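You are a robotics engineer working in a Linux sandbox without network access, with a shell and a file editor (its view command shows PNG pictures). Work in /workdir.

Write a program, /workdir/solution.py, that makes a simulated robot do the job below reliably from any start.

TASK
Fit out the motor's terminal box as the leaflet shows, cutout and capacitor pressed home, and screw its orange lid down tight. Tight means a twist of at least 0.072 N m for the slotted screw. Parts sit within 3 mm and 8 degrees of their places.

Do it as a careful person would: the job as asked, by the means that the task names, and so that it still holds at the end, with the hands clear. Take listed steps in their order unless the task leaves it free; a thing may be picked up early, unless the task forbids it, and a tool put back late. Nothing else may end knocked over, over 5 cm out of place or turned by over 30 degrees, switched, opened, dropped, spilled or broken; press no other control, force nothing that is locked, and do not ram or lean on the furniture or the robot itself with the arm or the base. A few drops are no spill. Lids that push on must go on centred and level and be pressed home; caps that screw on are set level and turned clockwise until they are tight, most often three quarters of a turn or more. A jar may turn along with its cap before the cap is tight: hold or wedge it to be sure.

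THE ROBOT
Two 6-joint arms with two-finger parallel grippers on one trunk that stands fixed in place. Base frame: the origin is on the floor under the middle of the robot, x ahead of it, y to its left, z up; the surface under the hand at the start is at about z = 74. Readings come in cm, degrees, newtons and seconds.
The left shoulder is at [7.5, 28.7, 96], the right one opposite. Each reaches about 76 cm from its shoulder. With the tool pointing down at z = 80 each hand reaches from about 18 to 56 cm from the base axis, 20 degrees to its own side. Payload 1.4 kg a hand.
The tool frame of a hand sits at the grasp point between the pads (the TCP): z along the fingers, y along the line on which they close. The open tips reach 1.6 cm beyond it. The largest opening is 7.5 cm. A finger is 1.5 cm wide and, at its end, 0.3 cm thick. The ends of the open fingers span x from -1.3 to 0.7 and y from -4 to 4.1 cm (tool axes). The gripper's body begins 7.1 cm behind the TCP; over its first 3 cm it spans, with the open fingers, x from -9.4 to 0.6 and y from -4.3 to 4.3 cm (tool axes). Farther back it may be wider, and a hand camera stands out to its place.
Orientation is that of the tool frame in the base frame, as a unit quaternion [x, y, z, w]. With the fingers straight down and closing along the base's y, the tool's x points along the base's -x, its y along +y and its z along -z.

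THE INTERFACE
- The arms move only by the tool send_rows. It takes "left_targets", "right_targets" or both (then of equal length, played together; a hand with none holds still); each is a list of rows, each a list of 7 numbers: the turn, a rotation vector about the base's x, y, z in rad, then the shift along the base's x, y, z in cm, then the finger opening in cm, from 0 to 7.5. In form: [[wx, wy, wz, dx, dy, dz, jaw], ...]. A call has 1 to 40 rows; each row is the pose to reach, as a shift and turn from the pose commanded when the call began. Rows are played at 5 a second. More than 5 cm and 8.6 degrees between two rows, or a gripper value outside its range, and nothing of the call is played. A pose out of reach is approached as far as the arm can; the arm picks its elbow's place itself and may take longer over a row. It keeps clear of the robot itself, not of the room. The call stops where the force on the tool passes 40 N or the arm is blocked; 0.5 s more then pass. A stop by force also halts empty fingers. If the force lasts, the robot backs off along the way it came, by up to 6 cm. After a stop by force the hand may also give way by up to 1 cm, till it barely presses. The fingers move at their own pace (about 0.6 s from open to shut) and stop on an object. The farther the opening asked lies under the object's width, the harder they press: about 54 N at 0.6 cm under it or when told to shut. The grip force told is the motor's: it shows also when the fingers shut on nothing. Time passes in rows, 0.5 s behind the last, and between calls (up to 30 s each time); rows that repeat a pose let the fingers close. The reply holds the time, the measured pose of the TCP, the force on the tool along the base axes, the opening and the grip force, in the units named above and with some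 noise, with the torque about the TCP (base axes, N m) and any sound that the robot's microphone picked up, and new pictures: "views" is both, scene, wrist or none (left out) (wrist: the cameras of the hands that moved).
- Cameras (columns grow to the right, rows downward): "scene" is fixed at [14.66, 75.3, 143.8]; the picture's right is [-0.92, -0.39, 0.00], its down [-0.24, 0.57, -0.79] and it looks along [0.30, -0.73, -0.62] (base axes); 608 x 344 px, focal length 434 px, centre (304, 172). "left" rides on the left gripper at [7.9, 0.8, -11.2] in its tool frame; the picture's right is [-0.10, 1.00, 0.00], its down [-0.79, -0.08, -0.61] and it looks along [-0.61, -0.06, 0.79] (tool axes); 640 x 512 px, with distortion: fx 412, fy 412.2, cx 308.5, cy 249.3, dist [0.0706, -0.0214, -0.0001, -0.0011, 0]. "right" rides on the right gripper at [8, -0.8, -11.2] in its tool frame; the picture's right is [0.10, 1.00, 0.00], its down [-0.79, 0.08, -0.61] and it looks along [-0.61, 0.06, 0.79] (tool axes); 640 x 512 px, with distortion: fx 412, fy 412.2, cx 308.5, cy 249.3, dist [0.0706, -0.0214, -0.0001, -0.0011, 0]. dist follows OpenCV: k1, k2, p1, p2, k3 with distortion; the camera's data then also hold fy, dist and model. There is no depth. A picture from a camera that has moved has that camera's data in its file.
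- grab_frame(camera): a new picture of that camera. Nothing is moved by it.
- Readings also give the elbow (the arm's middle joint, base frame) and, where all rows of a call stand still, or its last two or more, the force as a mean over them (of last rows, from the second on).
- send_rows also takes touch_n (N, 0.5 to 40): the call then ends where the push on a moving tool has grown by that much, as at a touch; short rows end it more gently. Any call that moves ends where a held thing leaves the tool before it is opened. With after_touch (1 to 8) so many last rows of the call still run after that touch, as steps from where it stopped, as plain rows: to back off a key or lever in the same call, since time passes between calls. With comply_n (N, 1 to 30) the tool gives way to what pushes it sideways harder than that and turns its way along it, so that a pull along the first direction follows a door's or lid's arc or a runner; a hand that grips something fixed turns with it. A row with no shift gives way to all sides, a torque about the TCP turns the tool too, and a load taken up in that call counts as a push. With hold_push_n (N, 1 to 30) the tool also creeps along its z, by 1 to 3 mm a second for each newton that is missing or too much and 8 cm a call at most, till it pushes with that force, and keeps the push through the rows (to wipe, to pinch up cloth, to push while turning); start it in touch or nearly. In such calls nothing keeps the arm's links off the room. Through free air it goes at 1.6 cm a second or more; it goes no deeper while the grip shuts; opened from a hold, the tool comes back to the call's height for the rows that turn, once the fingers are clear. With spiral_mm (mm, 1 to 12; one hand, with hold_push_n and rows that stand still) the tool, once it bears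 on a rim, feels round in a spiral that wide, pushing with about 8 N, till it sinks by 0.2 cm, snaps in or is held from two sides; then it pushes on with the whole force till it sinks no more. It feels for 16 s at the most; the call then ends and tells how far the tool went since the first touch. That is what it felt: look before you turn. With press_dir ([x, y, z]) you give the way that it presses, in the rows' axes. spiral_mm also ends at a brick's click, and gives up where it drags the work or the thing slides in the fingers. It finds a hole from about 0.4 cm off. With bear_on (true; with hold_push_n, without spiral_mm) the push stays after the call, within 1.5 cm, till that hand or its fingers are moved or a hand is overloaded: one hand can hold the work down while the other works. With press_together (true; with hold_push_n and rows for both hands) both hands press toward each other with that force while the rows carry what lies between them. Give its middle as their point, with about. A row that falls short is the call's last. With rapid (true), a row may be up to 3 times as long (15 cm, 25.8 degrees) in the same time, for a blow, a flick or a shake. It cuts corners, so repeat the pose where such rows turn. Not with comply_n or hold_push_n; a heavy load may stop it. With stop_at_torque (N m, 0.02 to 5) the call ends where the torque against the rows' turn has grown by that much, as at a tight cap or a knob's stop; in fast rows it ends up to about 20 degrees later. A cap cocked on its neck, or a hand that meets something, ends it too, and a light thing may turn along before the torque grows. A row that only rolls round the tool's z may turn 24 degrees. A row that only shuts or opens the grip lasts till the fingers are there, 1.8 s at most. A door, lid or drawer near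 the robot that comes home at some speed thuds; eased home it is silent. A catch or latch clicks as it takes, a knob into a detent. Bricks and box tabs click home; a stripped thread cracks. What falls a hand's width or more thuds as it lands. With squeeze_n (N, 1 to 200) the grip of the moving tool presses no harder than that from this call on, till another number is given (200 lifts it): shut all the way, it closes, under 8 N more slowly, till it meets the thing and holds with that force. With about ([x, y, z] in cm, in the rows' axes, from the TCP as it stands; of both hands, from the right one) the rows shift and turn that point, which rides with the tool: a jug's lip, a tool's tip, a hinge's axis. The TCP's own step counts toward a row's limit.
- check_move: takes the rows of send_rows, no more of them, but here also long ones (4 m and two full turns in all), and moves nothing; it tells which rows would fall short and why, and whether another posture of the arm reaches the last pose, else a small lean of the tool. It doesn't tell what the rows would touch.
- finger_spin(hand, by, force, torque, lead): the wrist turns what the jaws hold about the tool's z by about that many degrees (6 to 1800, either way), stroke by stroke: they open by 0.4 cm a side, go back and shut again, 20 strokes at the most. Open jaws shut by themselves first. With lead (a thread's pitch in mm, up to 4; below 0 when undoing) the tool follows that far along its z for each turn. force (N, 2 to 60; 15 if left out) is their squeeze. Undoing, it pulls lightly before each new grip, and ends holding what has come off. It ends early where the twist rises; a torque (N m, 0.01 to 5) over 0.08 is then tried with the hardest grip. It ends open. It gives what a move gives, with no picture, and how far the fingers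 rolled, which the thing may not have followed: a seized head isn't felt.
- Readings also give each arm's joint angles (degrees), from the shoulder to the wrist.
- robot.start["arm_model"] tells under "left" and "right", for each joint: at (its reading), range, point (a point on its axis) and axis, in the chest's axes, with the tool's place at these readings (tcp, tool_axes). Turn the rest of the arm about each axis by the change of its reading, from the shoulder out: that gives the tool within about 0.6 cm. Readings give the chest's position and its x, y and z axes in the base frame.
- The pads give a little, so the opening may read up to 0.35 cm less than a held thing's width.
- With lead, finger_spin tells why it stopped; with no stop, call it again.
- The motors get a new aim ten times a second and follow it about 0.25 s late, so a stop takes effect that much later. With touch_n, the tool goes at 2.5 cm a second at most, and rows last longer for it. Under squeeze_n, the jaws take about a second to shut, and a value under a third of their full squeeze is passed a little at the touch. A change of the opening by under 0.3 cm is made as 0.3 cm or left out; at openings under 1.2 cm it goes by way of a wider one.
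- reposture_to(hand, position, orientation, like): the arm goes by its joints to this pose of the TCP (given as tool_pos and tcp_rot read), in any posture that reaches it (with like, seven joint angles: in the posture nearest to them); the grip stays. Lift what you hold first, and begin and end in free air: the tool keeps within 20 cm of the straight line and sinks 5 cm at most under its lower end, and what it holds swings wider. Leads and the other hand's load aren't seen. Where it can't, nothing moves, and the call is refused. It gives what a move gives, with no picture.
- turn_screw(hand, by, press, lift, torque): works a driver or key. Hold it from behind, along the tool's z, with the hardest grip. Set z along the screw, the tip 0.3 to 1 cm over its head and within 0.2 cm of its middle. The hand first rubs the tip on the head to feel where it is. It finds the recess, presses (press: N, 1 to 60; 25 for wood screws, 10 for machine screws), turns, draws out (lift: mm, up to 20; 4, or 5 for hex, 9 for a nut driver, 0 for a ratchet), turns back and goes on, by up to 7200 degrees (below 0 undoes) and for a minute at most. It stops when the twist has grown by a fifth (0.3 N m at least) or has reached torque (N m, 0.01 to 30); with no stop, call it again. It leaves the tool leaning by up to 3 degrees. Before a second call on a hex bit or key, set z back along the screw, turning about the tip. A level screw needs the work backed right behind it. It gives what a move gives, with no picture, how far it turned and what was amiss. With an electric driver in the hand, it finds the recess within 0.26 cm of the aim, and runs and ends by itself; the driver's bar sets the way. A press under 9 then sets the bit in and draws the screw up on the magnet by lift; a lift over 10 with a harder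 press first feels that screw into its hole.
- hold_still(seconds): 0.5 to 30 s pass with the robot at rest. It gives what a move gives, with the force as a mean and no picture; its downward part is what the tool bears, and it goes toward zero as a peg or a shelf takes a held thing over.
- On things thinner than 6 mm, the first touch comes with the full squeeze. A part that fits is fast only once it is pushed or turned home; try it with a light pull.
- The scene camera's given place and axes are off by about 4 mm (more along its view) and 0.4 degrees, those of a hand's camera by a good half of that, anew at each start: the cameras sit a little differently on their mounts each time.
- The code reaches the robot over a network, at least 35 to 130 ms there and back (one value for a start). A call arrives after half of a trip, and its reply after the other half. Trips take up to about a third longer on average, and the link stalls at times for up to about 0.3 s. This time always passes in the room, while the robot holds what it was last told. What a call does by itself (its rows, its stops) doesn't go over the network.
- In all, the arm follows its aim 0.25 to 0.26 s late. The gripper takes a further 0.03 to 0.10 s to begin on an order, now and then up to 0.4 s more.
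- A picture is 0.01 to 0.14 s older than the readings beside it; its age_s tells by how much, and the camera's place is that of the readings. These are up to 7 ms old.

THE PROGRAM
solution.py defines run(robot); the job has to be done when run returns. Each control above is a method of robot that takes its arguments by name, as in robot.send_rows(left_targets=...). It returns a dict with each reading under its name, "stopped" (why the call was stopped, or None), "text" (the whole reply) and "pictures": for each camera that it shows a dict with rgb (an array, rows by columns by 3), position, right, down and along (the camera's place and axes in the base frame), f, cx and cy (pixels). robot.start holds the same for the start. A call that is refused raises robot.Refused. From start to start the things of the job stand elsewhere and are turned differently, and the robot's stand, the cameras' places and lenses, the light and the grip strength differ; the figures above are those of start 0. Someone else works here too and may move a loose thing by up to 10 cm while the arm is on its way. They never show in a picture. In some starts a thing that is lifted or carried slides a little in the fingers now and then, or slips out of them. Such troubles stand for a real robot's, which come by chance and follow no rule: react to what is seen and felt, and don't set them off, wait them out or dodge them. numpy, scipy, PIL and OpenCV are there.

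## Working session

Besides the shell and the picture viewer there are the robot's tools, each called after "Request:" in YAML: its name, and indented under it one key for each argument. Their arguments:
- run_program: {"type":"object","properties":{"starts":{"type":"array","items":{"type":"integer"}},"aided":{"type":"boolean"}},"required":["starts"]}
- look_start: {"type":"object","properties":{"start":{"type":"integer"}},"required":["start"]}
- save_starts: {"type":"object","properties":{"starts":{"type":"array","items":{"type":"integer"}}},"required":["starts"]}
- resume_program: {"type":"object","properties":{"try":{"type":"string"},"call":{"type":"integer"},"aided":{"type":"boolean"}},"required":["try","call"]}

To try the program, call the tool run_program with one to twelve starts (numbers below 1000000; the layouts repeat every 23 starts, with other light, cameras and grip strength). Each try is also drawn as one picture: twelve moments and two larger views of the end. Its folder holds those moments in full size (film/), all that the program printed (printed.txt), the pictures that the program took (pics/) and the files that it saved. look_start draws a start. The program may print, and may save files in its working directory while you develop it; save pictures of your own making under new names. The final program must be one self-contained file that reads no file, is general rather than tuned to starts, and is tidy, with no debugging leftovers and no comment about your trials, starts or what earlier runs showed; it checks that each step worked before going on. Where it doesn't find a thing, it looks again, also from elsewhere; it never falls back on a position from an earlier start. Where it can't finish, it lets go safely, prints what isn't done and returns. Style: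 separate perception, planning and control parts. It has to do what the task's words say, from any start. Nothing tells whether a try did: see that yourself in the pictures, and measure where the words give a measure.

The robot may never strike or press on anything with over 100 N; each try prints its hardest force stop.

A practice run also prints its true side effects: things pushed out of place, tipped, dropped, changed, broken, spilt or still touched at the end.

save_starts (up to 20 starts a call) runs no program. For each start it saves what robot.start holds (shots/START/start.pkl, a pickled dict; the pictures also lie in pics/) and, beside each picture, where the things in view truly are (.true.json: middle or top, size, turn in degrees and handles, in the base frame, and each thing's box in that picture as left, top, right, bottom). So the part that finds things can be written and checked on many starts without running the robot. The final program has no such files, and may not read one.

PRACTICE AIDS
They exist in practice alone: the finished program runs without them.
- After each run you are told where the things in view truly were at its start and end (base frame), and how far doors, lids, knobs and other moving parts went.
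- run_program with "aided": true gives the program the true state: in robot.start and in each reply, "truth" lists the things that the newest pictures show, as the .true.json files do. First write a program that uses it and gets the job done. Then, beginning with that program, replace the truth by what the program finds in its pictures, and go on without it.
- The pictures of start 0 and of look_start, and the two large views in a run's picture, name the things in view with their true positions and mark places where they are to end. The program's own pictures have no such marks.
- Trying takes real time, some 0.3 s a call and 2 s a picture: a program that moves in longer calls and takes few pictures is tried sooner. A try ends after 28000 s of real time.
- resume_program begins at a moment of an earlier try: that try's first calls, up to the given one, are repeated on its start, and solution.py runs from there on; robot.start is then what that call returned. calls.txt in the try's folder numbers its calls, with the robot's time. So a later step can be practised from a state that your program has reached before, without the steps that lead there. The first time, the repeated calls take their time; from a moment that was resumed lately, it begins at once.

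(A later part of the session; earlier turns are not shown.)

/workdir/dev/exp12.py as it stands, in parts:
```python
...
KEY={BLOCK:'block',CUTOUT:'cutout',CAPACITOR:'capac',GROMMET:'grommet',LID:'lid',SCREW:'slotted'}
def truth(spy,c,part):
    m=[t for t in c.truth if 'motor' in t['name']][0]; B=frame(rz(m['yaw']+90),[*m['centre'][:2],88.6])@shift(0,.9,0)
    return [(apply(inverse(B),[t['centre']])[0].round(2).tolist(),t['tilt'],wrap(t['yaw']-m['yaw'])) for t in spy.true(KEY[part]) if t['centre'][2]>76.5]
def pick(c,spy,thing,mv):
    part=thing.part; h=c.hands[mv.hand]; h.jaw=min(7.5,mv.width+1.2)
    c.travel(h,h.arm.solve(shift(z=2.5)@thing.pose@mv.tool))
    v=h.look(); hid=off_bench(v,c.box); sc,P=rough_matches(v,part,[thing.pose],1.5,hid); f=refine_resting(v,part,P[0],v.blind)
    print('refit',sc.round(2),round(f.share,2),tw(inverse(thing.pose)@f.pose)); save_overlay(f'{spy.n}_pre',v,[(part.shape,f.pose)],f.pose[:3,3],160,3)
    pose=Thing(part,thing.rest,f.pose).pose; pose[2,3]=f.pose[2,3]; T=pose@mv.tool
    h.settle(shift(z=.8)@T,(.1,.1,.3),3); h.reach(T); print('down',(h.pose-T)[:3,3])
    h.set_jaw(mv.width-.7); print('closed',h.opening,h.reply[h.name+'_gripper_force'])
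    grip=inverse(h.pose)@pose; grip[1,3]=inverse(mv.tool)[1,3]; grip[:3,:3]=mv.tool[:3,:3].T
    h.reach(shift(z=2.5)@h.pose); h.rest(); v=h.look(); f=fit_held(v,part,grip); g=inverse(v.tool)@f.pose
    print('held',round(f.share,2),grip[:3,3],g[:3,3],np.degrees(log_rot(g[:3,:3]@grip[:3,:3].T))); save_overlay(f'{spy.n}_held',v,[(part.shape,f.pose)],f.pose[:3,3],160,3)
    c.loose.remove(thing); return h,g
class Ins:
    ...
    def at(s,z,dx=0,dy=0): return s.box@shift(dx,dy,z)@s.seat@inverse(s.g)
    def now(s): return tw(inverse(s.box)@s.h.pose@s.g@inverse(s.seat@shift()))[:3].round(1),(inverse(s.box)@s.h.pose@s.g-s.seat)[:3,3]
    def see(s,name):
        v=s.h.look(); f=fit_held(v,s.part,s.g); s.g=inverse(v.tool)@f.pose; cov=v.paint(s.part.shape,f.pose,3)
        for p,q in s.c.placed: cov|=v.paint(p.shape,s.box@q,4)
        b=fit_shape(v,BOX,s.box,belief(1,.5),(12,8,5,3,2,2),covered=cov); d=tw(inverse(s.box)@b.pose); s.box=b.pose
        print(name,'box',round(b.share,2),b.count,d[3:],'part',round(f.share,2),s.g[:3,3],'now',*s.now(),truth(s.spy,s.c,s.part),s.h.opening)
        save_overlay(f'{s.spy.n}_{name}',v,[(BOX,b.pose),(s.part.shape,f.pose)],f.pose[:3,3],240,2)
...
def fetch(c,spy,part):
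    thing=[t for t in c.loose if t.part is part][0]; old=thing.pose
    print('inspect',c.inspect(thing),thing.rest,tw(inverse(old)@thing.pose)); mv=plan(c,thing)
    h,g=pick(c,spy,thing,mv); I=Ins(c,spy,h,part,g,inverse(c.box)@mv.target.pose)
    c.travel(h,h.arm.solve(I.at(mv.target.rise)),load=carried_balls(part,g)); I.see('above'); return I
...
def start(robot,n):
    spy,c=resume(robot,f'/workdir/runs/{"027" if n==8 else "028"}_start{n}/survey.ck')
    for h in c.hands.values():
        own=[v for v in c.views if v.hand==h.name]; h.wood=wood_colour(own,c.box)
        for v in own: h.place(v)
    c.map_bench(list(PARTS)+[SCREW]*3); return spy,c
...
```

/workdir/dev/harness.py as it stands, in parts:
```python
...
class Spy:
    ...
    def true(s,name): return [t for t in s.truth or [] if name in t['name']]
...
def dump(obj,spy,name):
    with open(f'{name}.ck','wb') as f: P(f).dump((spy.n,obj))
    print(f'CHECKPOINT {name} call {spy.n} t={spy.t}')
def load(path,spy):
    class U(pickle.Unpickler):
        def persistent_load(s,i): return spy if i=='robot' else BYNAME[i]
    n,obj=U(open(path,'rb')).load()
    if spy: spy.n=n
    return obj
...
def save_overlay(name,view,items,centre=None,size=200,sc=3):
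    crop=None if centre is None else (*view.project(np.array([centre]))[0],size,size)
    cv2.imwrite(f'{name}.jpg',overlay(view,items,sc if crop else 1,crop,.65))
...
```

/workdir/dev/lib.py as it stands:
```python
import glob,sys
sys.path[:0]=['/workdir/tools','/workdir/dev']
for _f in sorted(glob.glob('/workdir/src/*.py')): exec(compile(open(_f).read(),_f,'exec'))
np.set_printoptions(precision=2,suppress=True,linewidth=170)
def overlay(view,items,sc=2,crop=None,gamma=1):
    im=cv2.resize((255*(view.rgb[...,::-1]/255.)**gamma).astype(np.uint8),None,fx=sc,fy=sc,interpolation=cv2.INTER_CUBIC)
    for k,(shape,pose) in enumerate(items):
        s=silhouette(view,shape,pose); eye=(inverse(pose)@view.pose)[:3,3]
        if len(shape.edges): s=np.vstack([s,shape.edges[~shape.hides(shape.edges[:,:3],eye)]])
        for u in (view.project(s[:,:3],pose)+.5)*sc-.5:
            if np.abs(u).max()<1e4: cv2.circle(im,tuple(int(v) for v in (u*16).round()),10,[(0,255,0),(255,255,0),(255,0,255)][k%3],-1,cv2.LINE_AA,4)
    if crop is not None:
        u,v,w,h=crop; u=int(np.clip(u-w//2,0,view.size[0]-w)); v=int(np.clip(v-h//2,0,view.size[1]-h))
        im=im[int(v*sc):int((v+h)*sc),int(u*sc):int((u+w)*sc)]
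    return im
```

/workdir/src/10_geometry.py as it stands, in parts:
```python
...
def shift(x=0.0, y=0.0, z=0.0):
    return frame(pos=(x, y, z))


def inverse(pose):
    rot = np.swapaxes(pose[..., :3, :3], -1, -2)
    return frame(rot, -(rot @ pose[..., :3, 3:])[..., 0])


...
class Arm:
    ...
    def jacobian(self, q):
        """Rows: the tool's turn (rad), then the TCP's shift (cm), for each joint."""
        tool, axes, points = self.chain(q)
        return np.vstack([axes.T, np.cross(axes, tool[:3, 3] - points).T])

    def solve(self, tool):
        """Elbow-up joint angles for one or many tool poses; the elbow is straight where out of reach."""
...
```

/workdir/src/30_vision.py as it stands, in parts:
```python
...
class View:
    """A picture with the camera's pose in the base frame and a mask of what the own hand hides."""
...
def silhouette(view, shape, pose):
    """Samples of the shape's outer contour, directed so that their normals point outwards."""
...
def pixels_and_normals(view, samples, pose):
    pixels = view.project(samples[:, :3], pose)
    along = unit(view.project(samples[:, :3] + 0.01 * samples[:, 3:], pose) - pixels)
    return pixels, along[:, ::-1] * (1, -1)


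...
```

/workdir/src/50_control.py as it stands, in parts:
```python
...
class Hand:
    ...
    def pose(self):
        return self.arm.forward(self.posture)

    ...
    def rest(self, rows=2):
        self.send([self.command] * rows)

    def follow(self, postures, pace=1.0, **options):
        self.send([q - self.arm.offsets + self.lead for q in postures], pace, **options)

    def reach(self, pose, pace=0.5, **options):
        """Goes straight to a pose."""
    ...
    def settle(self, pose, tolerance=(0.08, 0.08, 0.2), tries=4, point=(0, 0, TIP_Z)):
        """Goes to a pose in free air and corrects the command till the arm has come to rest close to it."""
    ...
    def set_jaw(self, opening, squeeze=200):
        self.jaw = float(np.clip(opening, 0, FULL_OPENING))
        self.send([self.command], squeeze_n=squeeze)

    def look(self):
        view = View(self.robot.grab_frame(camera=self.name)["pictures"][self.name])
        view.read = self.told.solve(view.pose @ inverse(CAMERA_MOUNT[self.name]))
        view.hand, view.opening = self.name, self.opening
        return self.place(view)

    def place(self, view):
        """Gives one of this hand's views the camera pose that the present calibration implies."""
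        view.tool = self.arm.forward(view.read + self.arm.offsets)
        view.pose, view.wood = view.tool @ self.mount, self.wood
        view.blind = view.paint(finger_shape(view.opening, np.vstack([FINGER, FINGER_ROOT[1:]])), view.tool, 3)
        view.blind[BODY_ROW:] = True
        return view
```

View /workdir/start0/pics/000_scene.png

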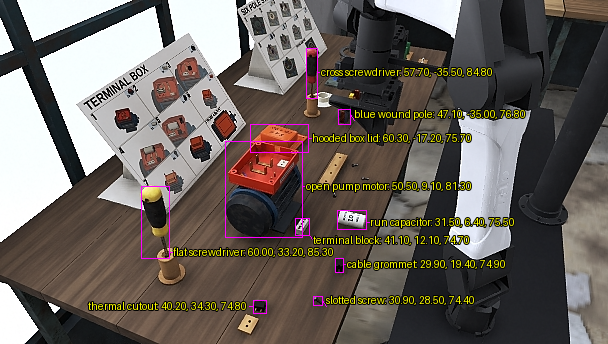

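```bash
cd /workdir; ls runs | tail -8; ls runs/031_start21; cat runs/031_start21/printed.txt; cat solution.py; cat start0/pics/000_scene.true.json 2>/dev/null | head -50; ls shots/21 shots/21/pics
```

```text
028_start21
028_start3
028_start5
028_start6
028_start9
029_start8
030_start8
031_start21
72_pre.jpg
calls.txt
film
film.png
pics
printed.txt
solution.py
inspect True 0 [ 0.    0.    0.08 -0.23  0.2   0.  ]
terminal block right w 1.6 lean -40 -40 cost 16.4 [ 0.1 -0.   1.3]
refit [0.37] 0.85 [-0.11 -0.06 -0.65  0.37 -0.17  0.18]
down [-0.01 -0.12 -0.15]
closed 1.54 34.3
  [79 t=176.8] stopped in row 1 (right hand): the held thing left the tool; the commanded pose is now the measured one
Traceback (most recent call last):
  File "/workdir/dev/exp12.py", line 52, in run
    I=fetch(c,spy,part); h=I.h; e=ENTRY[part]
  File "/workdir/dev/exp12.py", line 39, in fetch
    h,g=pick(c,spy,thing,mv); I=Ins(c,spy,h,part,g,inverse(c.box)@mv.target.pose)
        ~~~~^^^^^^^^^^^^^^^^
  File "/workdir/dev/exp12.py", line 18, in pick
    h.reach(shift(z=2.5)@h.pose); h.rest(); v=h.look(); f=fit_held(v,part,grip); g=inverse(v.tool)@f.pose
                                  ~~~~~~^^
  File "/workdir/src/50_control.py", line 70, in rest
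    self.send([self.command] * rows)
    ~~~~~~~~~^^^^^^^^^^^^^^^^^^^^^^^
  File "/workdir/src/50_control.py", line 67, in send
    self.play(rows[first : first + 20], [self.jaw] * len(rows[first : first + 20]), **options)
    ~~~~~~~~~^^^^^^^^^^^^^^^^^^^^^^^^^^^^^^^^^^^^^^^^^^^^^^^^^^^^^^^^^^^^^^^^^^^^^^^^^^^^^^^^^
  File "/workdir/src/50_control.py", line 54, in play
    raise Stopped(self.reply["stopped"] or f"a pose was out of the {self.name} arm's reach")
lib.Stopped: stopped in row 1 (right hand): the held thing left the tool; the commanded pose is now the measured one
import sys
sys.path.insert(0,'/workdir/dev')
from exp12 import run
shots/21:
pics
start.pkl

shots/21/pics:
000_left.json
000_left.png
000_left.true.json
000_right.json
000_right.png
000_right.true.json
000_scene.json
000_scene.png
000_scene.true.json
```

```bash
cd /workdir; tail -18 runs/031_start21/calls.txt | cut -c1-260; cat dev/exp7.py | head -70; cat dev/plantest.py
```

```text
62 130.4 s grab_frame
63 133.7 s send_rows
64 133.8 s grab_frame
65 146.9 s send_rows
66 147.0 s grab_frame
67 152.8 s send_rows
68 156.7 s send_rows
69 161.5 s send_rows
70 166.3 s send_rows
71 170.3 s send_rows
72 170.4 s grab_frame
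73 171.6 s send_rows
74 172.5 s send_rows
75 173.3 s send_rows
76 174.2 s send_rows
77 175.2 s send_rows
78 176.2 s send_rows
79 176.8 s send_rows
from exp6 import *
def pinch(tilt):
    """tool pose relative to the hole on the plate: lowest finger point at z=0"""
    R=DOWN@ry(tilt); P=np.array([(x,0,z) for z,b,f,_ in FINGER[:2] for x in (b,f)])@R.T
    xs=np.interp(tilt,(-45,-20,-8,0,8,20,43),(.57,.4,.2,0,-.3,-.5,-.8)); zs=np.interp(tilt,(20,43),(1.5,1.2))
    p=R@(xs,0,zs); return frame(R,(-p[0],0,-P[:,2].min()))
def ranges(sp,hole,tilt,opening=1.6):
    yaws=np.arange(0,360,5); T=frame(rz(yaws),hole+(0,0,.1))@pinch(tilt)
    return yaws,sp.work_cost(T,opening,-.05),sp.arm.solve(T)
def longest(ok):
    s=''.join('#' if o else '.' for o in np.r_[ok,ok]); n=max(len(x) for x in s.split('.')); return n,s.index('#'*n)
if __name__=='__main__':
  print((DOWN@ry(30))[2,0])
  for m,yaw in (((50.5,-.9),0),((50.5,9.1),0),((50.5,19.1),0),((45.5,24.1),0),((55.5,4.1),0),((29.3,49.2),45),((49.2,-29.3),-45),((42.1,-29.3),-45),((42.1,-36.3),-45)):
    B=frame(rz(yaw),(*m,88.6))@shift(0,.9,0); out=[]
    for k in range(4):
      best=[]
      for h in HANDS:
        sp=Space(Arm(h),motor_obstacles(B)+part_obstacles(LID,B))
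        for tilt in range(-45,46,5):
            y,c,q=ranges(sp,apply(B,[HOLES[k]+(0,0,LID_PLATE)])[0],tilt); n,_=longest(np.isfinite(c)); best.append((5*n-5,h[0],tilt))
      out.append(sorted(best)[::-1][:2])
    print(m,out)
from lib import *
import json,time,pickle
def truth_pose(t):
    n=t['name']; c=np.array(t['centre'])
    if 'block' in n: return BLOCK,BLOCK.resting(0,c,t['yaw']+90)
    if 'grommet' in n: return GROMMET,GROMMET.resting(0,c,t['yaw']+90)
    if 'lid' in n: return LID,LID.resting(0,c,t['yaw']+90)
    if 'cutout' in n: return CUTOUT,CUTOUT.resting(0 if t['tilt']<45 else 1,c,t['yaw']+90)
    if 'capac' in n: return CAPACITOR,CAPACITOR.resting(0,c,t['yaw']+90)@shift(0,.4,0)
    if 'slotted' in n: return SCREW,SCREW.resting(0,c,t['yaw'])@shift(0,0,.55)
def things(s):
    L={}
    for c in ('scene','left','right'):
        for t in json.load(open(f'/workdir/shots/{s}/pics/000_{c}.true.json'))['things']: L[(t['name'],tuple(t['centre']))]=t
    return list(L.values())
if __name__=='__main__':
  for s in eval(sys.argv[1]):
    T=things(s); m=[t for t in T if 'motor' in t['name']][0]
    W=frame(rz(m['yaw']+90),[*m['centre'][:2],88.6])@shift(0,.9,0)
    loose=[truth_pose(t) for t in T if truth_pose(t)]
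    fixed=motor_obstacles(W)+[Obstacle(W@shift(x,y-.9,-3.6),(2.5,2.5,11.5),2.5) for x,y in((9.5,24.1),(7.2,-44.6))]+[bounds(W,cuboid(24,40,-25,10,-15,12))]
    order=[BLOCK,CUTOUT,CAPACITOR,GROMMET,LID,SCREW]; loose.sort(key=lambda p:order.index(p[0])); out=[]; t0=time.time(); k=0
    for i,(part,pose) in enumerate(loose):
        obs=fixed+[o for p,q in loose[i+1:] for o in part_obstacles(p,q)]
        spaces=[Space(Arm(h),obs) for h in HANDS]
        touch=-.05 if part is SCREW else .15
        if part is SCREW: goals=[Station(W@frame(pos=HOLES[k]+(0,0,1.0))@g,.5,2.0,0) for g in part.seats]; k+=1
        else: goals=[Station(W@g,.5,1.0-g[2,3]-part.low[2],.1) for g in part.seats]
        def stops():
            P=np.array([(W@shift(x,y,0))[:3,3] for x in range(-20,15,4) for y in range(-34,30,4)]); P[:,2]=75
            d=spaces[0].distance(P,20); P=P[d>part.radius+4]; d=d[d>part.radius+4]; pick=[]
            while len(pick)<12 and len(P):
                j=np.argmax(np.minimum(d,12)-.3*np.abs(np.min([np.hypot(*(P-ARM_BASE[h])[:,:2].T) for h in HANDS],0)-33)); pick.append(P[j]); keep=np.linalg.norm(P-P[j],axis=1)>8; P,d=P[keep],d[keep]
            return [Station(part.resting(r,p,y),1.2,2.5,touch) for p in pick for y in range(0,360,30) for r in range(len(part.rests) if pose[2,2]<.9 else 1)]
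        mv=plan_moves(part,Station(pose,1.2,2.5,touch),goals,stops,spaces)
        if mv is None: out.append(part.name.split()[-1][:5]+':NONE')
        else:
            lean=lambda P:int(np.degrees(np.arccos(-P[2,2]))*(1 if P[2,0]>0 else -1))
            out.append(f"{part.name.split()[-1][:5]}:{''.join(m.hand[0] for m in mv)} {lean(pose@mv[0].tool)}/{lean(mv[-1].target.pose@mv[-1].tool)} w{mv[-1].width:.1f} c{mv[0].cost:.0f}")
        if part is not SCREW: fixed=fixed+part_obstacles(part,W@part.seats[0])
    print(s,f'{time.time()-t0:.0f}s',' | '.join(out),flush=True)
```

View /workdir/runs/031_start21/film.png

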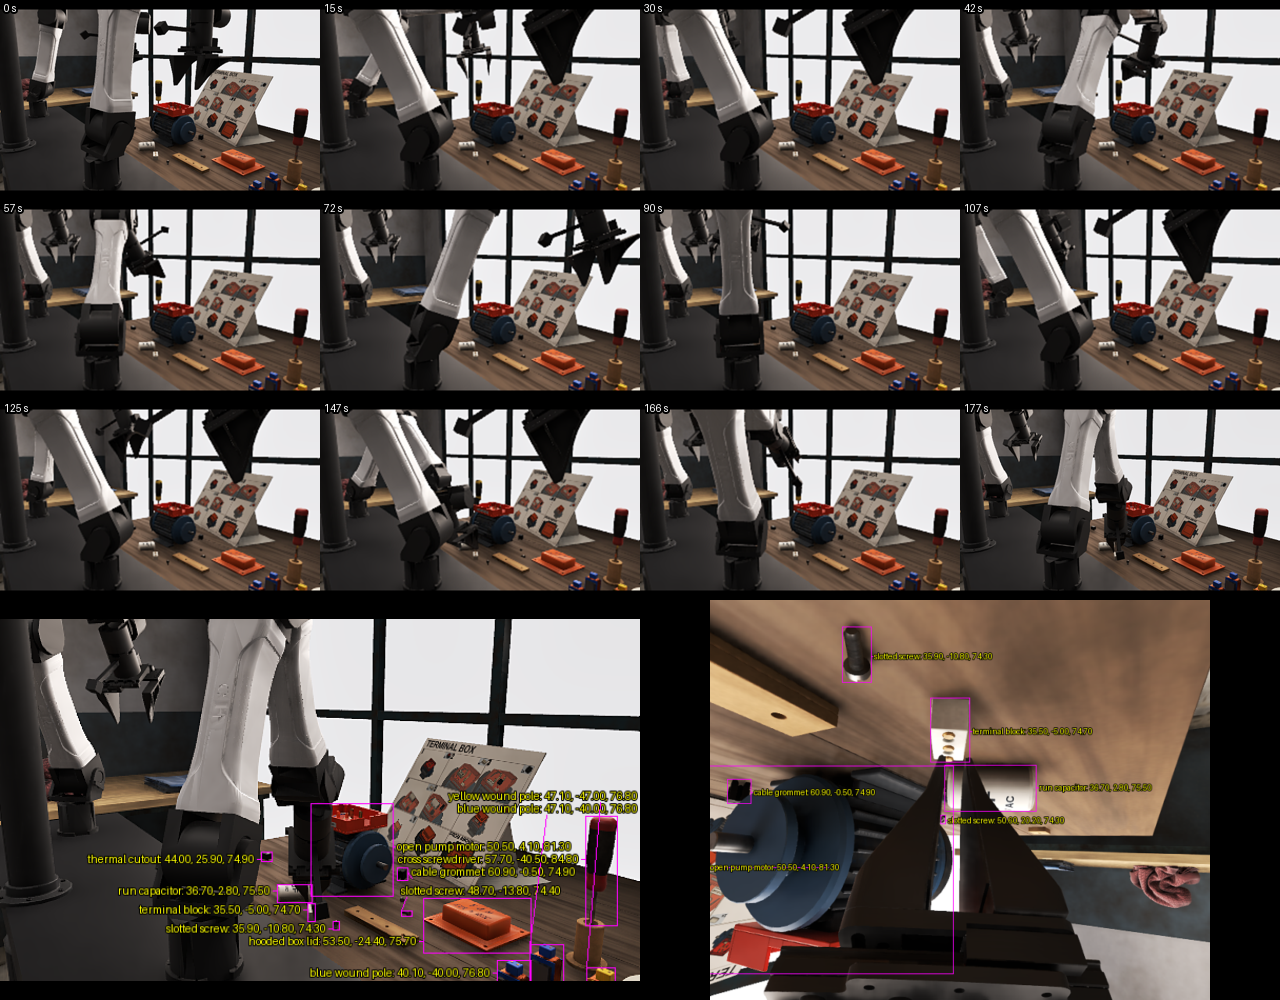

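```bash
cd /workdir; python - <<'E'
import re
s=open('dev/exp12.py').read()
s=s.replace("h.set_jaw(mv.width-.7)","h.set_jaw(0)")
s=s.replace("    h,g=pick(c,spy,thing,mv); I=","    try: h,g=pick(c,spy,thing,mv)\n    except Stopped as e:\n        print('again',spy.true(KEY[part])); h=c.hands[mv.hand]; h.set_jaw(4); return fetch(c,spy,part)\n    I=")
open('dev/exp12.py','w').write(s)
E
```

```text
(no output)
```

Request:
resume_program:
  try: "028_start21"
  call: 64
  aided: true

```text
start 21: the program ran to its end; ended at 198 s after 34 calls; force stops 0; side effects: tb block is still touched; picture: runs/032_start21/film.png
truly, at the start (base frame, cm): terminal block middle [35.3, -4.7, 74.7], turned 57.0 degrees; cable grommet middle [60.9, -0.5, 74.9], turned -66.0 degrees; hooded box lid middle [53.5, -24.4, 75.7], turned 87.0 degrees; thermal cutout middle [44.0, 25.9, 74.9], turned -80.0 degrees; run capacitor middle [36.7, 2.8, 75.5], turned -24.0 degrees; slotted screw middle [50.6, 20.2, 74.3], turned 167.0 degrees; slotted screw middle [48.7, -13.8, 74.4], turned 91.0 degrees; slotted screw middle [35.9, -10.8, 74.3], turned 177.0 degrees; slotted screw middle [52.6, -9.1, 74.4], turned 43.0 degrees; blue wound pole middle [40.1, -40.0, 76.8], turned 0.0 degrees; open pump motor middle [50.5, 4.1, 81.3], turned -90.0 degrees; blue wound pole middle [47.1, -40.0, 76.8], turned 0.0 degrees; cross screwdriver middle [57.7, -40.5, 84.8], turned -107.0 degrees; yellow wound pole middle [40.1, -47.0, 76.8], turned 0.0 degrees; yellow wound pole middle [47.1, -47.0, 76.8], turned 0.0 degrees; red wound pole middle [40.1, -54.0, 76.8], turned 0.0 degrees
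truly, at the end (base frame, cm): terminal block middle [47.5, 7.2, 87.2], turned 90.0 degrees; cable grommet middle [60.9, -0.5, 74.9], turned -66.0 degrees; hooded box lid middle [53.5, -24.4, 75.7], turned 87.0 degrees; thermal cutout middle [44.0, 25.9, 74.9], turned -80.0 degrees; run capacitor middle [36.7, 2.8, 75.5], turned -24.0 degrees; slotted screw middle [48.7, -13.8, 74.4], turned 91.0 degrees; slotted screw middle [35.9, -10.8, 74.3], turned 177.0 degrees; open pump motor middle [50.5, 4.1, 81.3], turned -90.0 degrees; flat screwdriver middle [60.0, 28.2, 85.3], turned -86.0 degrees; leaflet middle [80.0, 2.8, 87.3], turned -106.0 degrees
inspect True 0 [ 0.    0.    0.05 -0.22  0.23  0.  ]
terminal block right w 1.6 lean -40 -40 cost 16.3 [ 0.1 -0.   1.3]
refit [0.39] 0.84 [-0.02  0.08 -0.45  0.4  -0.17  0.15]
down [0.01 0.07 0.01]
closed 1.54 51.7
held 0.91 [ 0.16 -0.    1.25] [ 0.08 -0.02  1.23] [-0.08  0.05 -0.34]
above box 0.91 305 [0.   0.03 0.09] part 0.85 [ 0.12 -0.02  1.17] now [-1.   0.1  0. ] [-0.02 -0.17  3.21] [([-3.1, 2.1, 1.8], 1, -180.0)] 1.54
near box 0.9 301 [-0.05 -0.01  0.03] part 0.86 [ 0.11 -0.02  1.17] now [-0.3 -0.1  0.1] [0.05 0.01 1.24] [([-3.0, 2.2, -0.2], 0, -180.0)] 1.54
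CHECKPOINT near call 85 t=186.5
 aim [-0.   0.1  0.1] [-0.   -0.02  1.22]
 down [ 0.8 -0.1  0.1] [0.   0.06 0.7 ] [ 1.3 -0.1  1.5]
down box 0.8 268 [-0.06  0.09 -0.05] part 0.91 [ 0.09 -0.02  1.22] now [ 0.7 -0.1 -0. ] [0.07 0.03 0.72] [([-3.0, 2.2, -0.7], 1, -180.0)] 1.54
 aim [-0.2  0.1 -0.1] [-0.01 -0.    1.04]
 down [ 0.3 -0.3  0.1] [0.04 0.04 0.04] [2.  0.8 1.1]
down box 0.77 240 [-0.11  0.14 -0.03] part 0.85 [ 0.24 -0.02  1.1 ] now [ 1.9 -0.2  0.3] [ 0.16 -0.27  0.08] [([-3.0, 2.2, -1.4], 1, -180.0)] 1.54
```

```bash
cd /workdir; cat > dev/exp13.py <<'E'
from exp12 import *
def bear(h,pose,newtons,point,rows=1):
    q=h.arm.solve(pose); F=-newtons*Z; arm=(point-pose[:3,3])
    give=h.arm.jacobian(q).T@np.r_[np.cross(arm,F),F]/100/JOINT_STIFFNESS
    h.follow([q+give]*rows,.5)
def release(c,I):
    h=I.h; h.set_jaw(h.opening+.6); h.reach(shift(z=3.5)@h.pose,.3); c.placed.append((I.part,I.seat))
def run(robot):
    try:
        spy,c=start(robot,21)
        c.loose=[t for t in c.loose]
        for part in (BLOCK,CUTOUT,CAPACITOR,GROMMET):
            I=fetch(c,spy,part); h=I.h; e={BLOCK:.8,CUTOUT:.54,CAPACITOR:2.,GROMMET:1.9}[part]
            h.settle(I.at(e+.35),(.05,.05,.15),5); I.see('near'); c.I=I; dump(c,spy,'near_'+KEY[part])
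            for k in range(4 if part is BLOCK else 1):
                h.settle(I.at(e+.3),(.04,.04,.15),5); print(' aim',*I.now())
                h.reach(I.at(-.2),.15); h.rest(1); print(' down',*I.now(),h.force)
                if I.now()[1][2]<.3: break
            if part is not BLOCK:
                for f in (5,10,15,20,25,30):
                    z=I.now()[1][2]
                    bear(h,I.at(max(z-.2,-.1)),f,(I.box@I.seat)[:3,3],2); print(' push',f,*I.now(),h.force,h.opening)
                    if I.now()[1][2]<.05: break
                I.see('pushed'); bear(h,I.at(I.now()[1][2]),0,np.zeros(3),2); print(' eased',*I.now(),h.force)
            release(c,I); v=h.look(); print('left',truth(spy,c,part))
            save_overlay(f'{spy.n}_left',v,[(BOX,I.box),(part.shape,I.box@I.seat)],(I.box@I.seat)[:3,3],240,2)
        dump(c,spy,'fitted')
    except Exception: traceback.print_exc()
E
sed -i 's/exp12/exp13/' solution.py
```

```text
(no output)
```

Request:
resume_program:
  try: "028_start21"
  call: 64
  aided: true

```text
start 21: the program ran to its end; ended at 339 s after 115 calls; force stops 0; side effects: none; picture: runs/033_start21/film.png
truly, at the start (base frame, cm): terminal block middle [35.3, -4.7, 74.7], turned 57.0 degrees; cable grommet middle [60.9, -0.5, 74.9], turned -66.0 degrees; hooded box lid middle [53.5, -24.4, 75.7], turned 87.0 degrees; thermal cutout middle [44.0, 25.9, 74.9], turned -80.0 degrees; run capacitor middle [36.7, 2.8, 75.5], turned -24.0 degrees; slotted screw middle [50.6, 20.2, 74.3], turned 167.0 degrees; slotted screw middle [48.7, -13.8, 74.4], turned 91.0 degrees; slotted screw middle [35.9, -10.8, 74.3], turned 177.0 degrees; slotted screw middle [52.6, -9.1, 74.4], turned 43.0 degrees; blue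 wound pole middle [40.1, -40.0, 76.8], turned 0.0 degrees; open pump motor middle [50.5, 4.1, 81.3], turned -90.0 degrees; blue wound pole middle [47.1, -40.0, 76.8], turned 0.0 degrees; cross screwdriver middle [57.7, -40.5, 84.8], turned -107.0 degrees; yellow wound pole middle [40.1, -47.0, 76.8], turned 0.0 degrees; yellow wound pole middle [47.1, -47.0, 76.8], turned 0.0 degrees; red wound pole middle [40.1, -54.0, 76.8], turned 0.0 degrees
truly, at the end (base frame, cm): terminal block middle [47.5, 7.1, 87.1], turned 90.0 degrees; cable grommet middle [60.9, -0.5, 74.9], turned -66.0 degrees; hooded box lid middle [53.5, -24.4, 75.7], turned 87.0 degrees; thermal cutout middle [46.8, 2.2, 88.0], turned -90.0 degrees; run capacitor middle [40.1, 8.9, 75.5], turned -40.0 degrees; slotted screw middle [48.7, -13.8, 74.4], turned 91.0 degrees; slotted screw middle [35.9, -10.8, 74.3], turned 177.0 degrees; slotted screw middle [52.6, -9.1, 74.4], turned 43.0 degrees; open pump motor middle [50.5, 4.1, 81.3], turned -90.0 degrees; leaflet middle [80.0, 2.8, 87.3], turned -106.0 degrees; flat screwdriver middle [60.0, 28.2, 85.3], turned -86.0 degrees; cross screwdriver middle [57.7, -40.5, 84.8], turned -107.0 degrees; blue wound pole middle [47.1, -40.0, 76.8], turned 0.0 degrees; blue wound pole middle [40.1, -40.0, 76.8], turned 0.0 degrees

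closed 1.91 51.8
held 0.96 [ 0.08 -0.    1.43] [-0.12 -0.01  1.76] [-0.2   3.36  0.23]
above box 0.77 338 [ 0.06 -0.09  0.11] part 0.97 [-0.16 -0.01  1.81] now [ 0.  -0.6  0.3] [-0.08  0.18  3.05] [([-3.4, -2.5, 2.2], 4, 1.0)] 1.91
near box 0.71 275 [ 0.15  0.04 -0.02] part 0.97 [-0.17 -0.02  1.84] now [ 0.1 -0.3 -0.2] [-0.13 -0.    0.82] [([-3.4, -2.7, 0.0], 3, 0.0)] 1.91
CHECKPOINT near_cutout call 123 t=248.6
 aim [ 0.1 -0.1  0.1] [ 0.01 -0.03  0.84]
 down [-0.  -0.3  0. ] [ 0.02 -0.09  0.25] [ 2.1 -1.9  3.4]
 push 5 [-0.2 -0.5 -0.1] [-0.04 -0.07  0.1 ] [ 0.3 -0.6  5.4] 1.91
 push 10 [-0.1 -0.1  0. ] [-0.07 -0.11 -0.03] [ 1.3 -0.2 11.6] 1.91
pushed box 0.76 279 [-0.06 -0.04 -0.29] part 0.88 [-0.46  0.01  2.25] now [-0.1 -2.  -0.1] [ 0.4  -0.05 -0.05] [([-3.3, -2.8, -0.5], 3, 1.0)] 1.91
 eased [ 0.  -0.3  0. ] [0.03 0.04 0.17] [-1.6  0.4 -0.2]
left [([-3.7, -2.8, -0.6], 0, 0.0)]
inspect True 0 [ 0.    0.   -1.49  0.15  0.02  0.  ]
capacitor left w 6.2 lean -20 -20 cost 6.1 [-0.1  0.4  0.7]
refit [1.04] 0.74 [ 0.32  0.03  1.97 -0.6   0.36  0.7 ]
down [-0.2   0.14 -0.05]
closed 0.0 39.8
held 0.0 [-0.21  0.4   0.64] [-0.21  0.4   0.64] [-0.  0. -0.]
above box 0.66 205 [-0.16  0.    0.11] part 0.28 [-0.23  0.4   0.75] now [-0.3 -0.6 -0.3] [ 0.22 -0.05  3.21] [] 0.0
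near box 0.59 205 [0.   0.01 0.03] part 0.2 [-0.26  0.39  0.66] now [0.7 0.2 0.3] [ 0.01 -0.08  2.47] [] 0.0
CHECKPOINT near_capac call 161 t=311.4
 aim [ 0.1 -0.1 -0.1] [-0.06 -0.04  2.53]
 down [ 0.  -0.  -0.1] [ 0.04 -0.01 -0.08] [-0.6 -0.6  0.3]
 push 5 [0.3 1.  0.1] [-0.29  0.12 -0.72] [0.3 0.4 3.3] 0.0
pushed box 0.78 290 [ 0.31  0.04 -0.1 ] part 0.31 [-0.3   0.42  0.44] now [-0.3  0.4 -0.4] [-0.62  0.09 -0.39] [] 0.0
 eased [-0.5 -0.1  0. ] [-0.06 -0.13 -0.11] [-1.8  0.4 -0.2]
left []
inspect True 0 [ 0.    0.    0.34 -0.12  0.11  0.  ]
Traceback (most recent call last):
  File "/workdir/dev/exp13.py", line 13, in run
    I=fetch(c,spy,part); h=I.h; e={BLOCK:.8,CUTOUT:.54,CAPACITOR:2.,GROMMET:1.9}[part]
  File "/workdir/dev/exp12.py", line 38, in fetch
    print('inspect',c.inspect(thing),thing.rest,tw(inverse(old)@thing.pose)); mv=plan(c,thing)
                                                                                 ~~~~^^^^^^^^^
  File "/workdir/dev/exp12.py", line 34, in plan
    mv=plan_moves(part,Station(thing.pose,1.2,2.5,.15),goals,lambda:[],sp)[0]
       ~~~~~~~~~~~~~~~~~~~~~~~~~~~~~~~~~~~~~~~~~~~~~~~~~~~~~~~~~~~~~~~~~~~^^^
TypeError: 'NoneType' object is not subscriptable
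```

```bash
cd /workdir; head -22 runs/033_start21/printed.txt | cut -c1-220; ls runs/033_start21; cat tools/sheet.py
```

```text
inspect True 0 [ 0.    0.    0.1  -0.23  0.19  0.  ]
terminal block right w 1.6 lean -40 -40 cost 16.4 [ 0.1 -0.   1.3]
refit [0.36] 0.84 [-0.06  0.01 -0.56  0.41 -0.11  0.17]
down [0.03 0.13 0.03]
closed 1.54 52.0
held 0.84 [ 0.19 -0.    1.29] [ 0.15 -0.02  1.2 ] [ 0.03  0.36 -0.23]
above box 0.9 305 [-0.03  0.05  0.11] part 0.88 [ 0.18 -0.03  1.14] now [-1.1 -0.  -0. ] [ 0.02 -0.2   3.17] [([-3.0, 2.1, 1.7], 0, -180.0)] 1.54
near box 0.85 283 [-0.01 -0.07  0.02] part 0.88 [ 0.13 -0.03  1.23] now [-0.4  0.2 -0.2] [0.04 0.14 0.99] [([-3.0, 2.3, -0.4], 0, -180.0)] 1.54
CHECKPOINT near_block call 85 t=189.3
 aim [ 0.1 -0.2  0.1] [0.06 0.02 1.32]
 down [ 0.6 -0.4  0. ] [0.11 0.12 0.94] [2.  0.9 3.6]
 aim [-0.3  0.   0. ] [ 0.03 -0.01  1.1 ]
 down [ 0.2 -0.1  0.1] [-0.    0.08 -0.  ] [ 0.  -0.4  0.4]
left [([-3.0, 2.1, -1.5], 0, -180.0)]
inspect True 0 [ 0.    0.    0.08 -0.13  0.33  0.  ]
thermal cutout left w 2.0 lean -15 -15 cost 5.9 [ 0.13 -0.    1.4 ]
refit [1.06] 0.83 [-0.04  0.43  0.01  0.13 -0.42 -0.11]
down [-0.04  0.06  0.04]
closed 1.91 51.8
held 0.96 [ 0.08 -0.    1.43] [-0.12 -0.01  1.76] [-0.2   3.36  0.23]
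above box 0.77 338 [ 0.06 -0.09  0.11] part 0.97 [-0.16 -0.01  1.81] now [ 0.  -0.6  0.3] [-0.08  0.18  3.05] [([-3.4, -2.5, 2.2], 4, 1.0)] 1.91
near box 0.71 275 [ 0.15  0.04 -0.02] part 0.97 [-0.17 -0.02  1.84] now [ 0.1 -0.3 -0.2] [-0.13 -0.    0.82] [([-3.4, -2.7, 0.0], 3, 0.0)] 1.91
102_left.jpg
110_pre.jpg
117_held.jpg
120_above.jpg
123_near.jpg
130_pushed.jpg
134_left.jpg
147_pre.jpg
155_held.jpg
158_above.jpg
161_near.jpg
170_pushed.jpg
174_left.jpg
72_pre.jpg
79_held.jpg
82_above.jpg
85_near.jpg
calls.txt
film
film.png
near_block.ck
near_capac.ck
near_cutout.ck
pics
printed.txt
solution.py
import sys, cv2, numpy as np
def sheet(files, out, cols=3, scale=1.0, labels=None):
    ims=[]
    for i,f in enumerate(files):
        im=cv2.imread(f) if isinstance(f,str) else f.copy()
        im=cv2.resize(im,None,fx=scale,fy=scale,interpolation=cv2.INTER_AREA if scale<1 else cv2.INTER_CUBIC)
        lab=labels[i] if labels else (f[-32:] if isinstance(f,str) else str(i))
        cv2.putText(im,str(lab),(4,14),0,0.45,(0,0,0),3); cv2.putText(im,str(lab),(4,14),0,0.45,(0,255,255),1)
        ims.append(im)
    h=max(i.shape[0] for i in ims); w=max(i.shape[1] for i in ims)
    rows=(len(ims)+cols-1)//cols
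    S=np.zeros((rows*h,cols*w,3),np.uint8)
    for k,im in enumerate(ims):
        r,c=divmod(k,cols); S[r*h:r*h+im.shape[0],c*w:c*w+im.shape[1]]=im
    cv2.imwrite(out,S)
if __name__=='__main__':
    sheet(sys.argv[4:],sys.argv[1],int(sys.argv[2]),float(sys.argv[3]))
```

```bash
cd /workdir/runs/033_start21; python ../../tools/sheet.py ../../tmp/a.png 3 0.9 110_pre.jpg 117_held.jpg 123_near.jpg 130_pushed.jpg 134_left.jpg 147_pre.jpg
```

```text
(no output)
```

View /workdir/tmp/a.png

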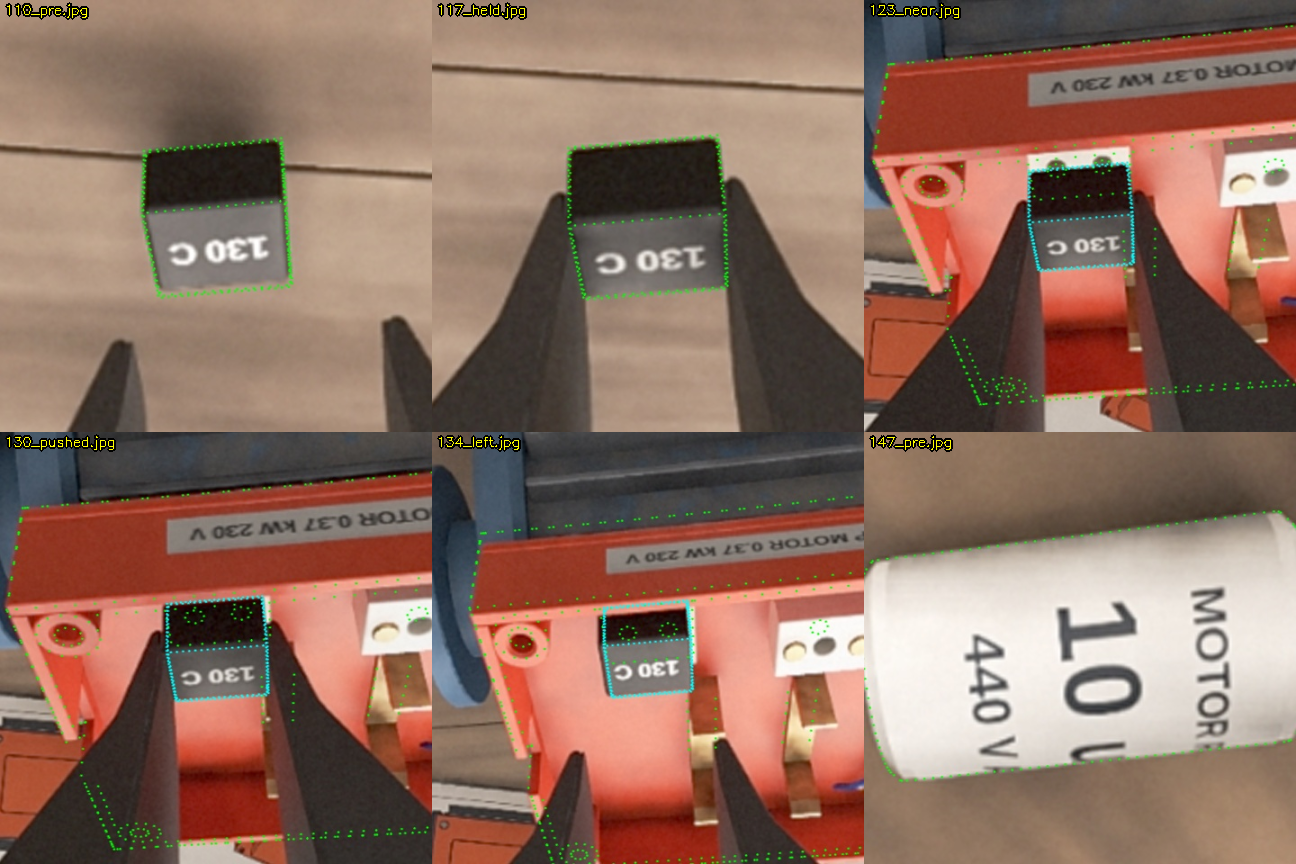

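```bash
cd /workdir/runs/033_start21; ls pics | tr '\n' ' '; sed -n 147,156p calls.txt; python - <<'E'
import json
for t in json.load(open('/workdir/shots/21/pics/000_scene.true.json'))['things']: print(t['name'],t.get('size'),t['centre'],t['yaw'])
E
python ../../tools/sheet.py ../../tmp/a.png 2 1 pics/147_left.png pics/155_left.png
```

```text
084_left.json 084_left.png 087_left.json 087_left.png 095_right.json 095_right.png 103_right.json 103_right.png 106_right.json 106_right.png 109_right.json 109_right.png 128_right.json 128_right.png 132_right.json 132_right.png 138_left.json 138_left.png 145_left.json 145_left.png 149_left.json 149_left.png 152_left.json 152_left.png 160_left.json 160_left.png 164_left.json 164_left.png 169_left.json 169_left.png 171_left.json 171_left.png 173_left.json 173_left.png 176_left.json 176_left.png 179_left.json 179_left.png 188_left.json 188_left.png 191_left.json 191_left.png 194_left.json 194_left.png 204_left.json 204_left.png 208_left.json 208_left.png 214_right.json 214_right.png 147 293.2 s grab_frame
148 294.2 s send_rows
149 295.0 s send_rows
150 295.8 s send_rows
151 296.8 s send_rows
152 298.0 s send_rows
153 299.2 s send_rows
154 300.3 s send_rows
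155 300.4 s grab_frame
156 305.3 s send_rows
terminal block [3.8, 1.6, 1.5] [35.3, -4.7, 74.7] 57.0
cable grommet [1.4, 2.1, 1.9] [60.9, -0.5, 74.9] -66.0
hooded box lid [12.8, 10.4, 3.4] [53.5, -24.4, 75.7] 87.0
thermal cutout [2.0, 1.6, 1.9] [44.0, 25.9, 74.9] -80.0
run capacitor [6.2, 2.9, 2.9] [36.7, 2.8, 75.5] -24.0
slotted screw [0.9, 0.9, 1.8] [50.6, 20.2, 74.3] 167.0
slotted screw [0.9, 0.9, 1.8] [48.7, -13.8, 74.4] 91.0
slotted screw [0.9, 0.9, 1.8] [35.9, -10.8, 74.3] 177.0
slotted screw [0.9, 0.9, 1.8] [52.6, -9.1, 74.4] 43.0
blue wound pole [3.2, 3.2, 5.7] [40.1, -40.0, 76.8] 0.0
open pump motor [21.8, 13.0, 14.6] [50.5, 4.1, 81.3] -90.0
blue wound pole [3.2, 3.2, 5.7] [47.1, -40.0, 76.8] 0.0
cross screwdriver [20.4, 3.4, 3.1] [57.7, -40.5, 84.8] -107.0
yellow wound pole [3.2, 3.2, 5.7] [40.1, -47.0, 76.8] 0.0
yellow wound pole [3.2, 3.2, 5.7] [47.1, -47.0, 76.8] 0.0
red wound pole [3.2, 3.2, 5.7] [40.1, -54.0, 76.8] 0.0[ WARN:0@0.009] global loadsave.cpp:275 findDecoder imread_('pics/147_left.png'): can't open/read file: check file path/integrity
Traceback (most recent call last):
  File "/workdir/runs/033_start21/../../tools/sheet.py", line 17, in <module>
    sheet(sys.argv[4:],sys.argv[1],int(sys.argv[2]),float(sys.argv[3]))
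    ~~~~~^^^^^^^^^^^^^^^^^^^^^^^^^^^^^^^^^^^^^^^^^^^^^^^^^^^^^^^^^^^^^^
  File "/workdir/runs/033_start21/../../tools/sheet.py", line 6, in sheet
    im=cv2.resize(im,None,fx=scale,fy=scale,interpolation=cv2.INTER_AREA if scale<1 else cv2.INTER_CUBIC)
cv2.error: OpenCV(4.12.0) /io/opencv/modules/imgproc/src/resize.cpp:4208: error: (-215:Assertion failed) !ssize.empty() in function 'resize'
```

View /workdir/tmp/a.png

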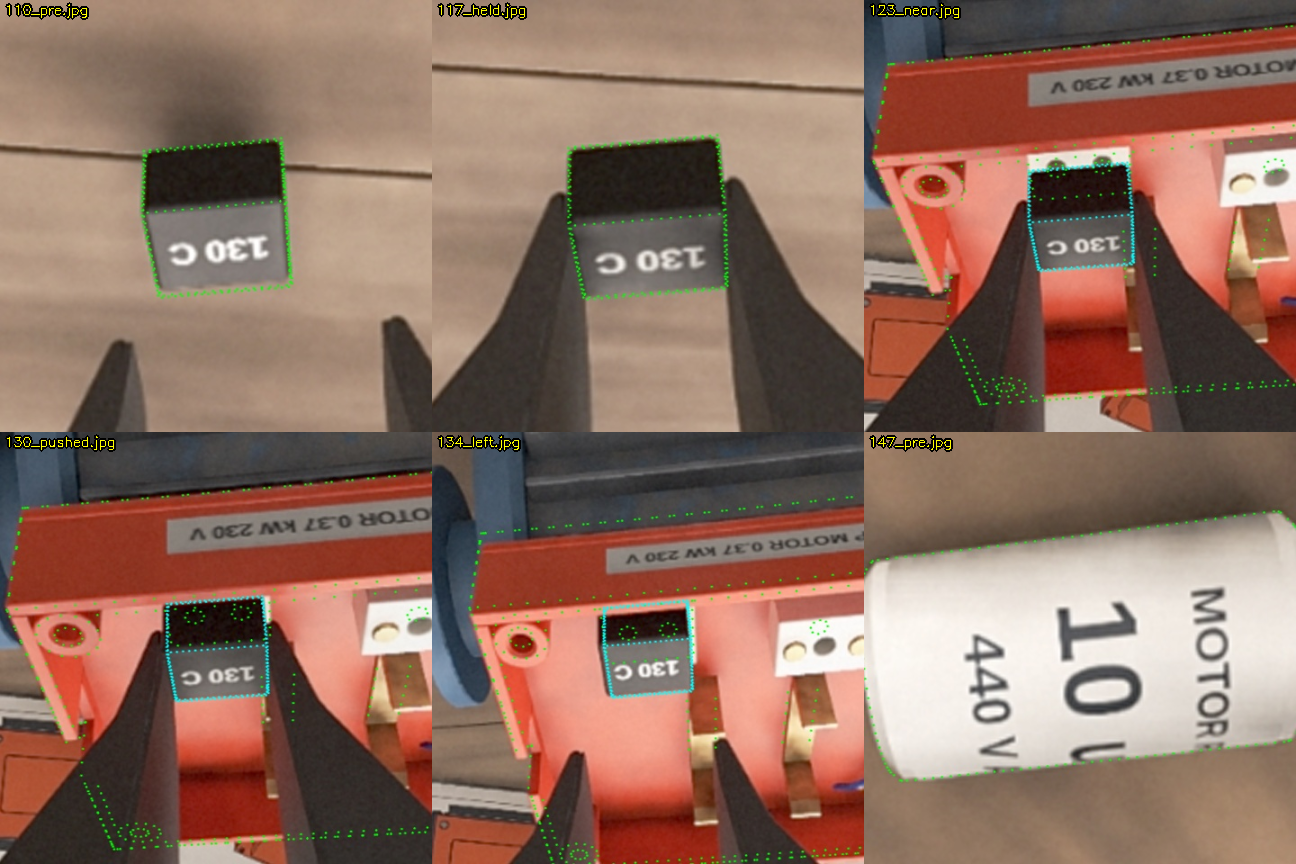

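```bash
cd /workdir/runs/033_start21; python ../../tools/sheet.py ../../tmp/a.png 3 0.65 pics/173_left.png pics/176_left.png pics/179_left.png pics/188_left.png pics/191_left.png pics/208_left.png
```

```text
(no output)
```

View /workdir/tmp/a.png

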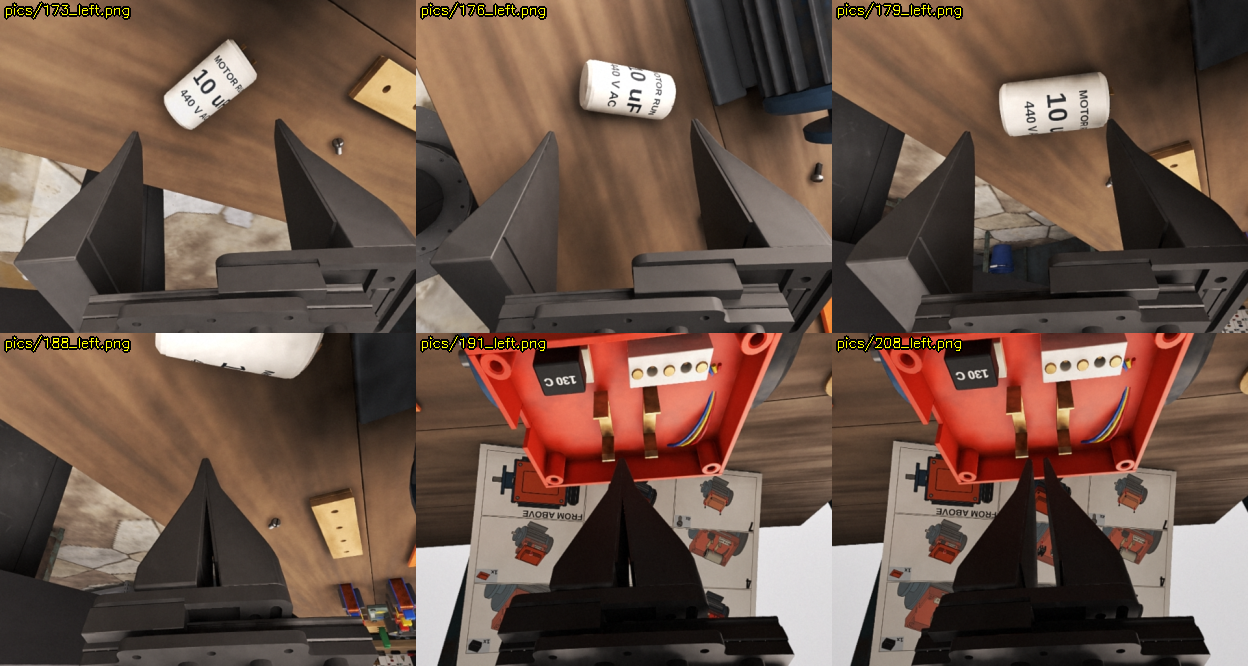

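```bash
cd /workdir; cat > dev/bias.py <<'E'
from harness import *
def rawview(run,name,hand):
    j=json.load(open(f'/workdir/runs/{run}/pics/{name}.json')); j['rgb']=cv2.imread(f'/workdir/runs/{run}/pics/{name}.png')[...,::-1]
    v=View(j); v.read=hand.told.solve(v.pose@inverse(CAMERA_MOUNT[hand.name])); v.hand=hand.name; return v
if __name__=='__main__':
    c=load('/workdir/runs/033_start21/near_cutout.ck',None); I=c.I; h=I.h
    for name in ('145_left','152_left'):
        v=rawview('033_start21',name,h); v.opening=1.91; h.place(v)
        P=v.tool@I.g; s=silhouette(v,CUTOUT.shape,P); px,n=pixels_and_normals(v,s,P)
        top=px[(n[:,1]<-.9)]; m=top[len(top)//2].round().astype(int)
        print(name,m); print(v.rgb[m[1]-6:m[1]+7,m[0]-3:m[0]+4].mean(1).T.round())
E
python dev/bias.py
```

```text
145_left [317 176]
[[150. 151. 150. 149. 148. 147. 100.  35.  13.  13.  12.  12.  13.]
 [116. 118. 117. 116. 116. 119.  79.  23.   6.   9.   9.  10.  10.]
 [ 94.  94.  94.  94.  96. 101.  66.  15.   2.   7.   7.   7.   8.]]
152_left [317 176]
[[223. 223. 224. 224. 225. 226. 154.  54.   8.   9.  11.  11.  10.]
 [210. 211. 212. 213. 214. 216. 146.  46.   1.   2.   4.   4.   3.]
 [194. 195. 196. 197. 198. 202. 135.  40.   0.   1.   2.   2.   2.]]
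```

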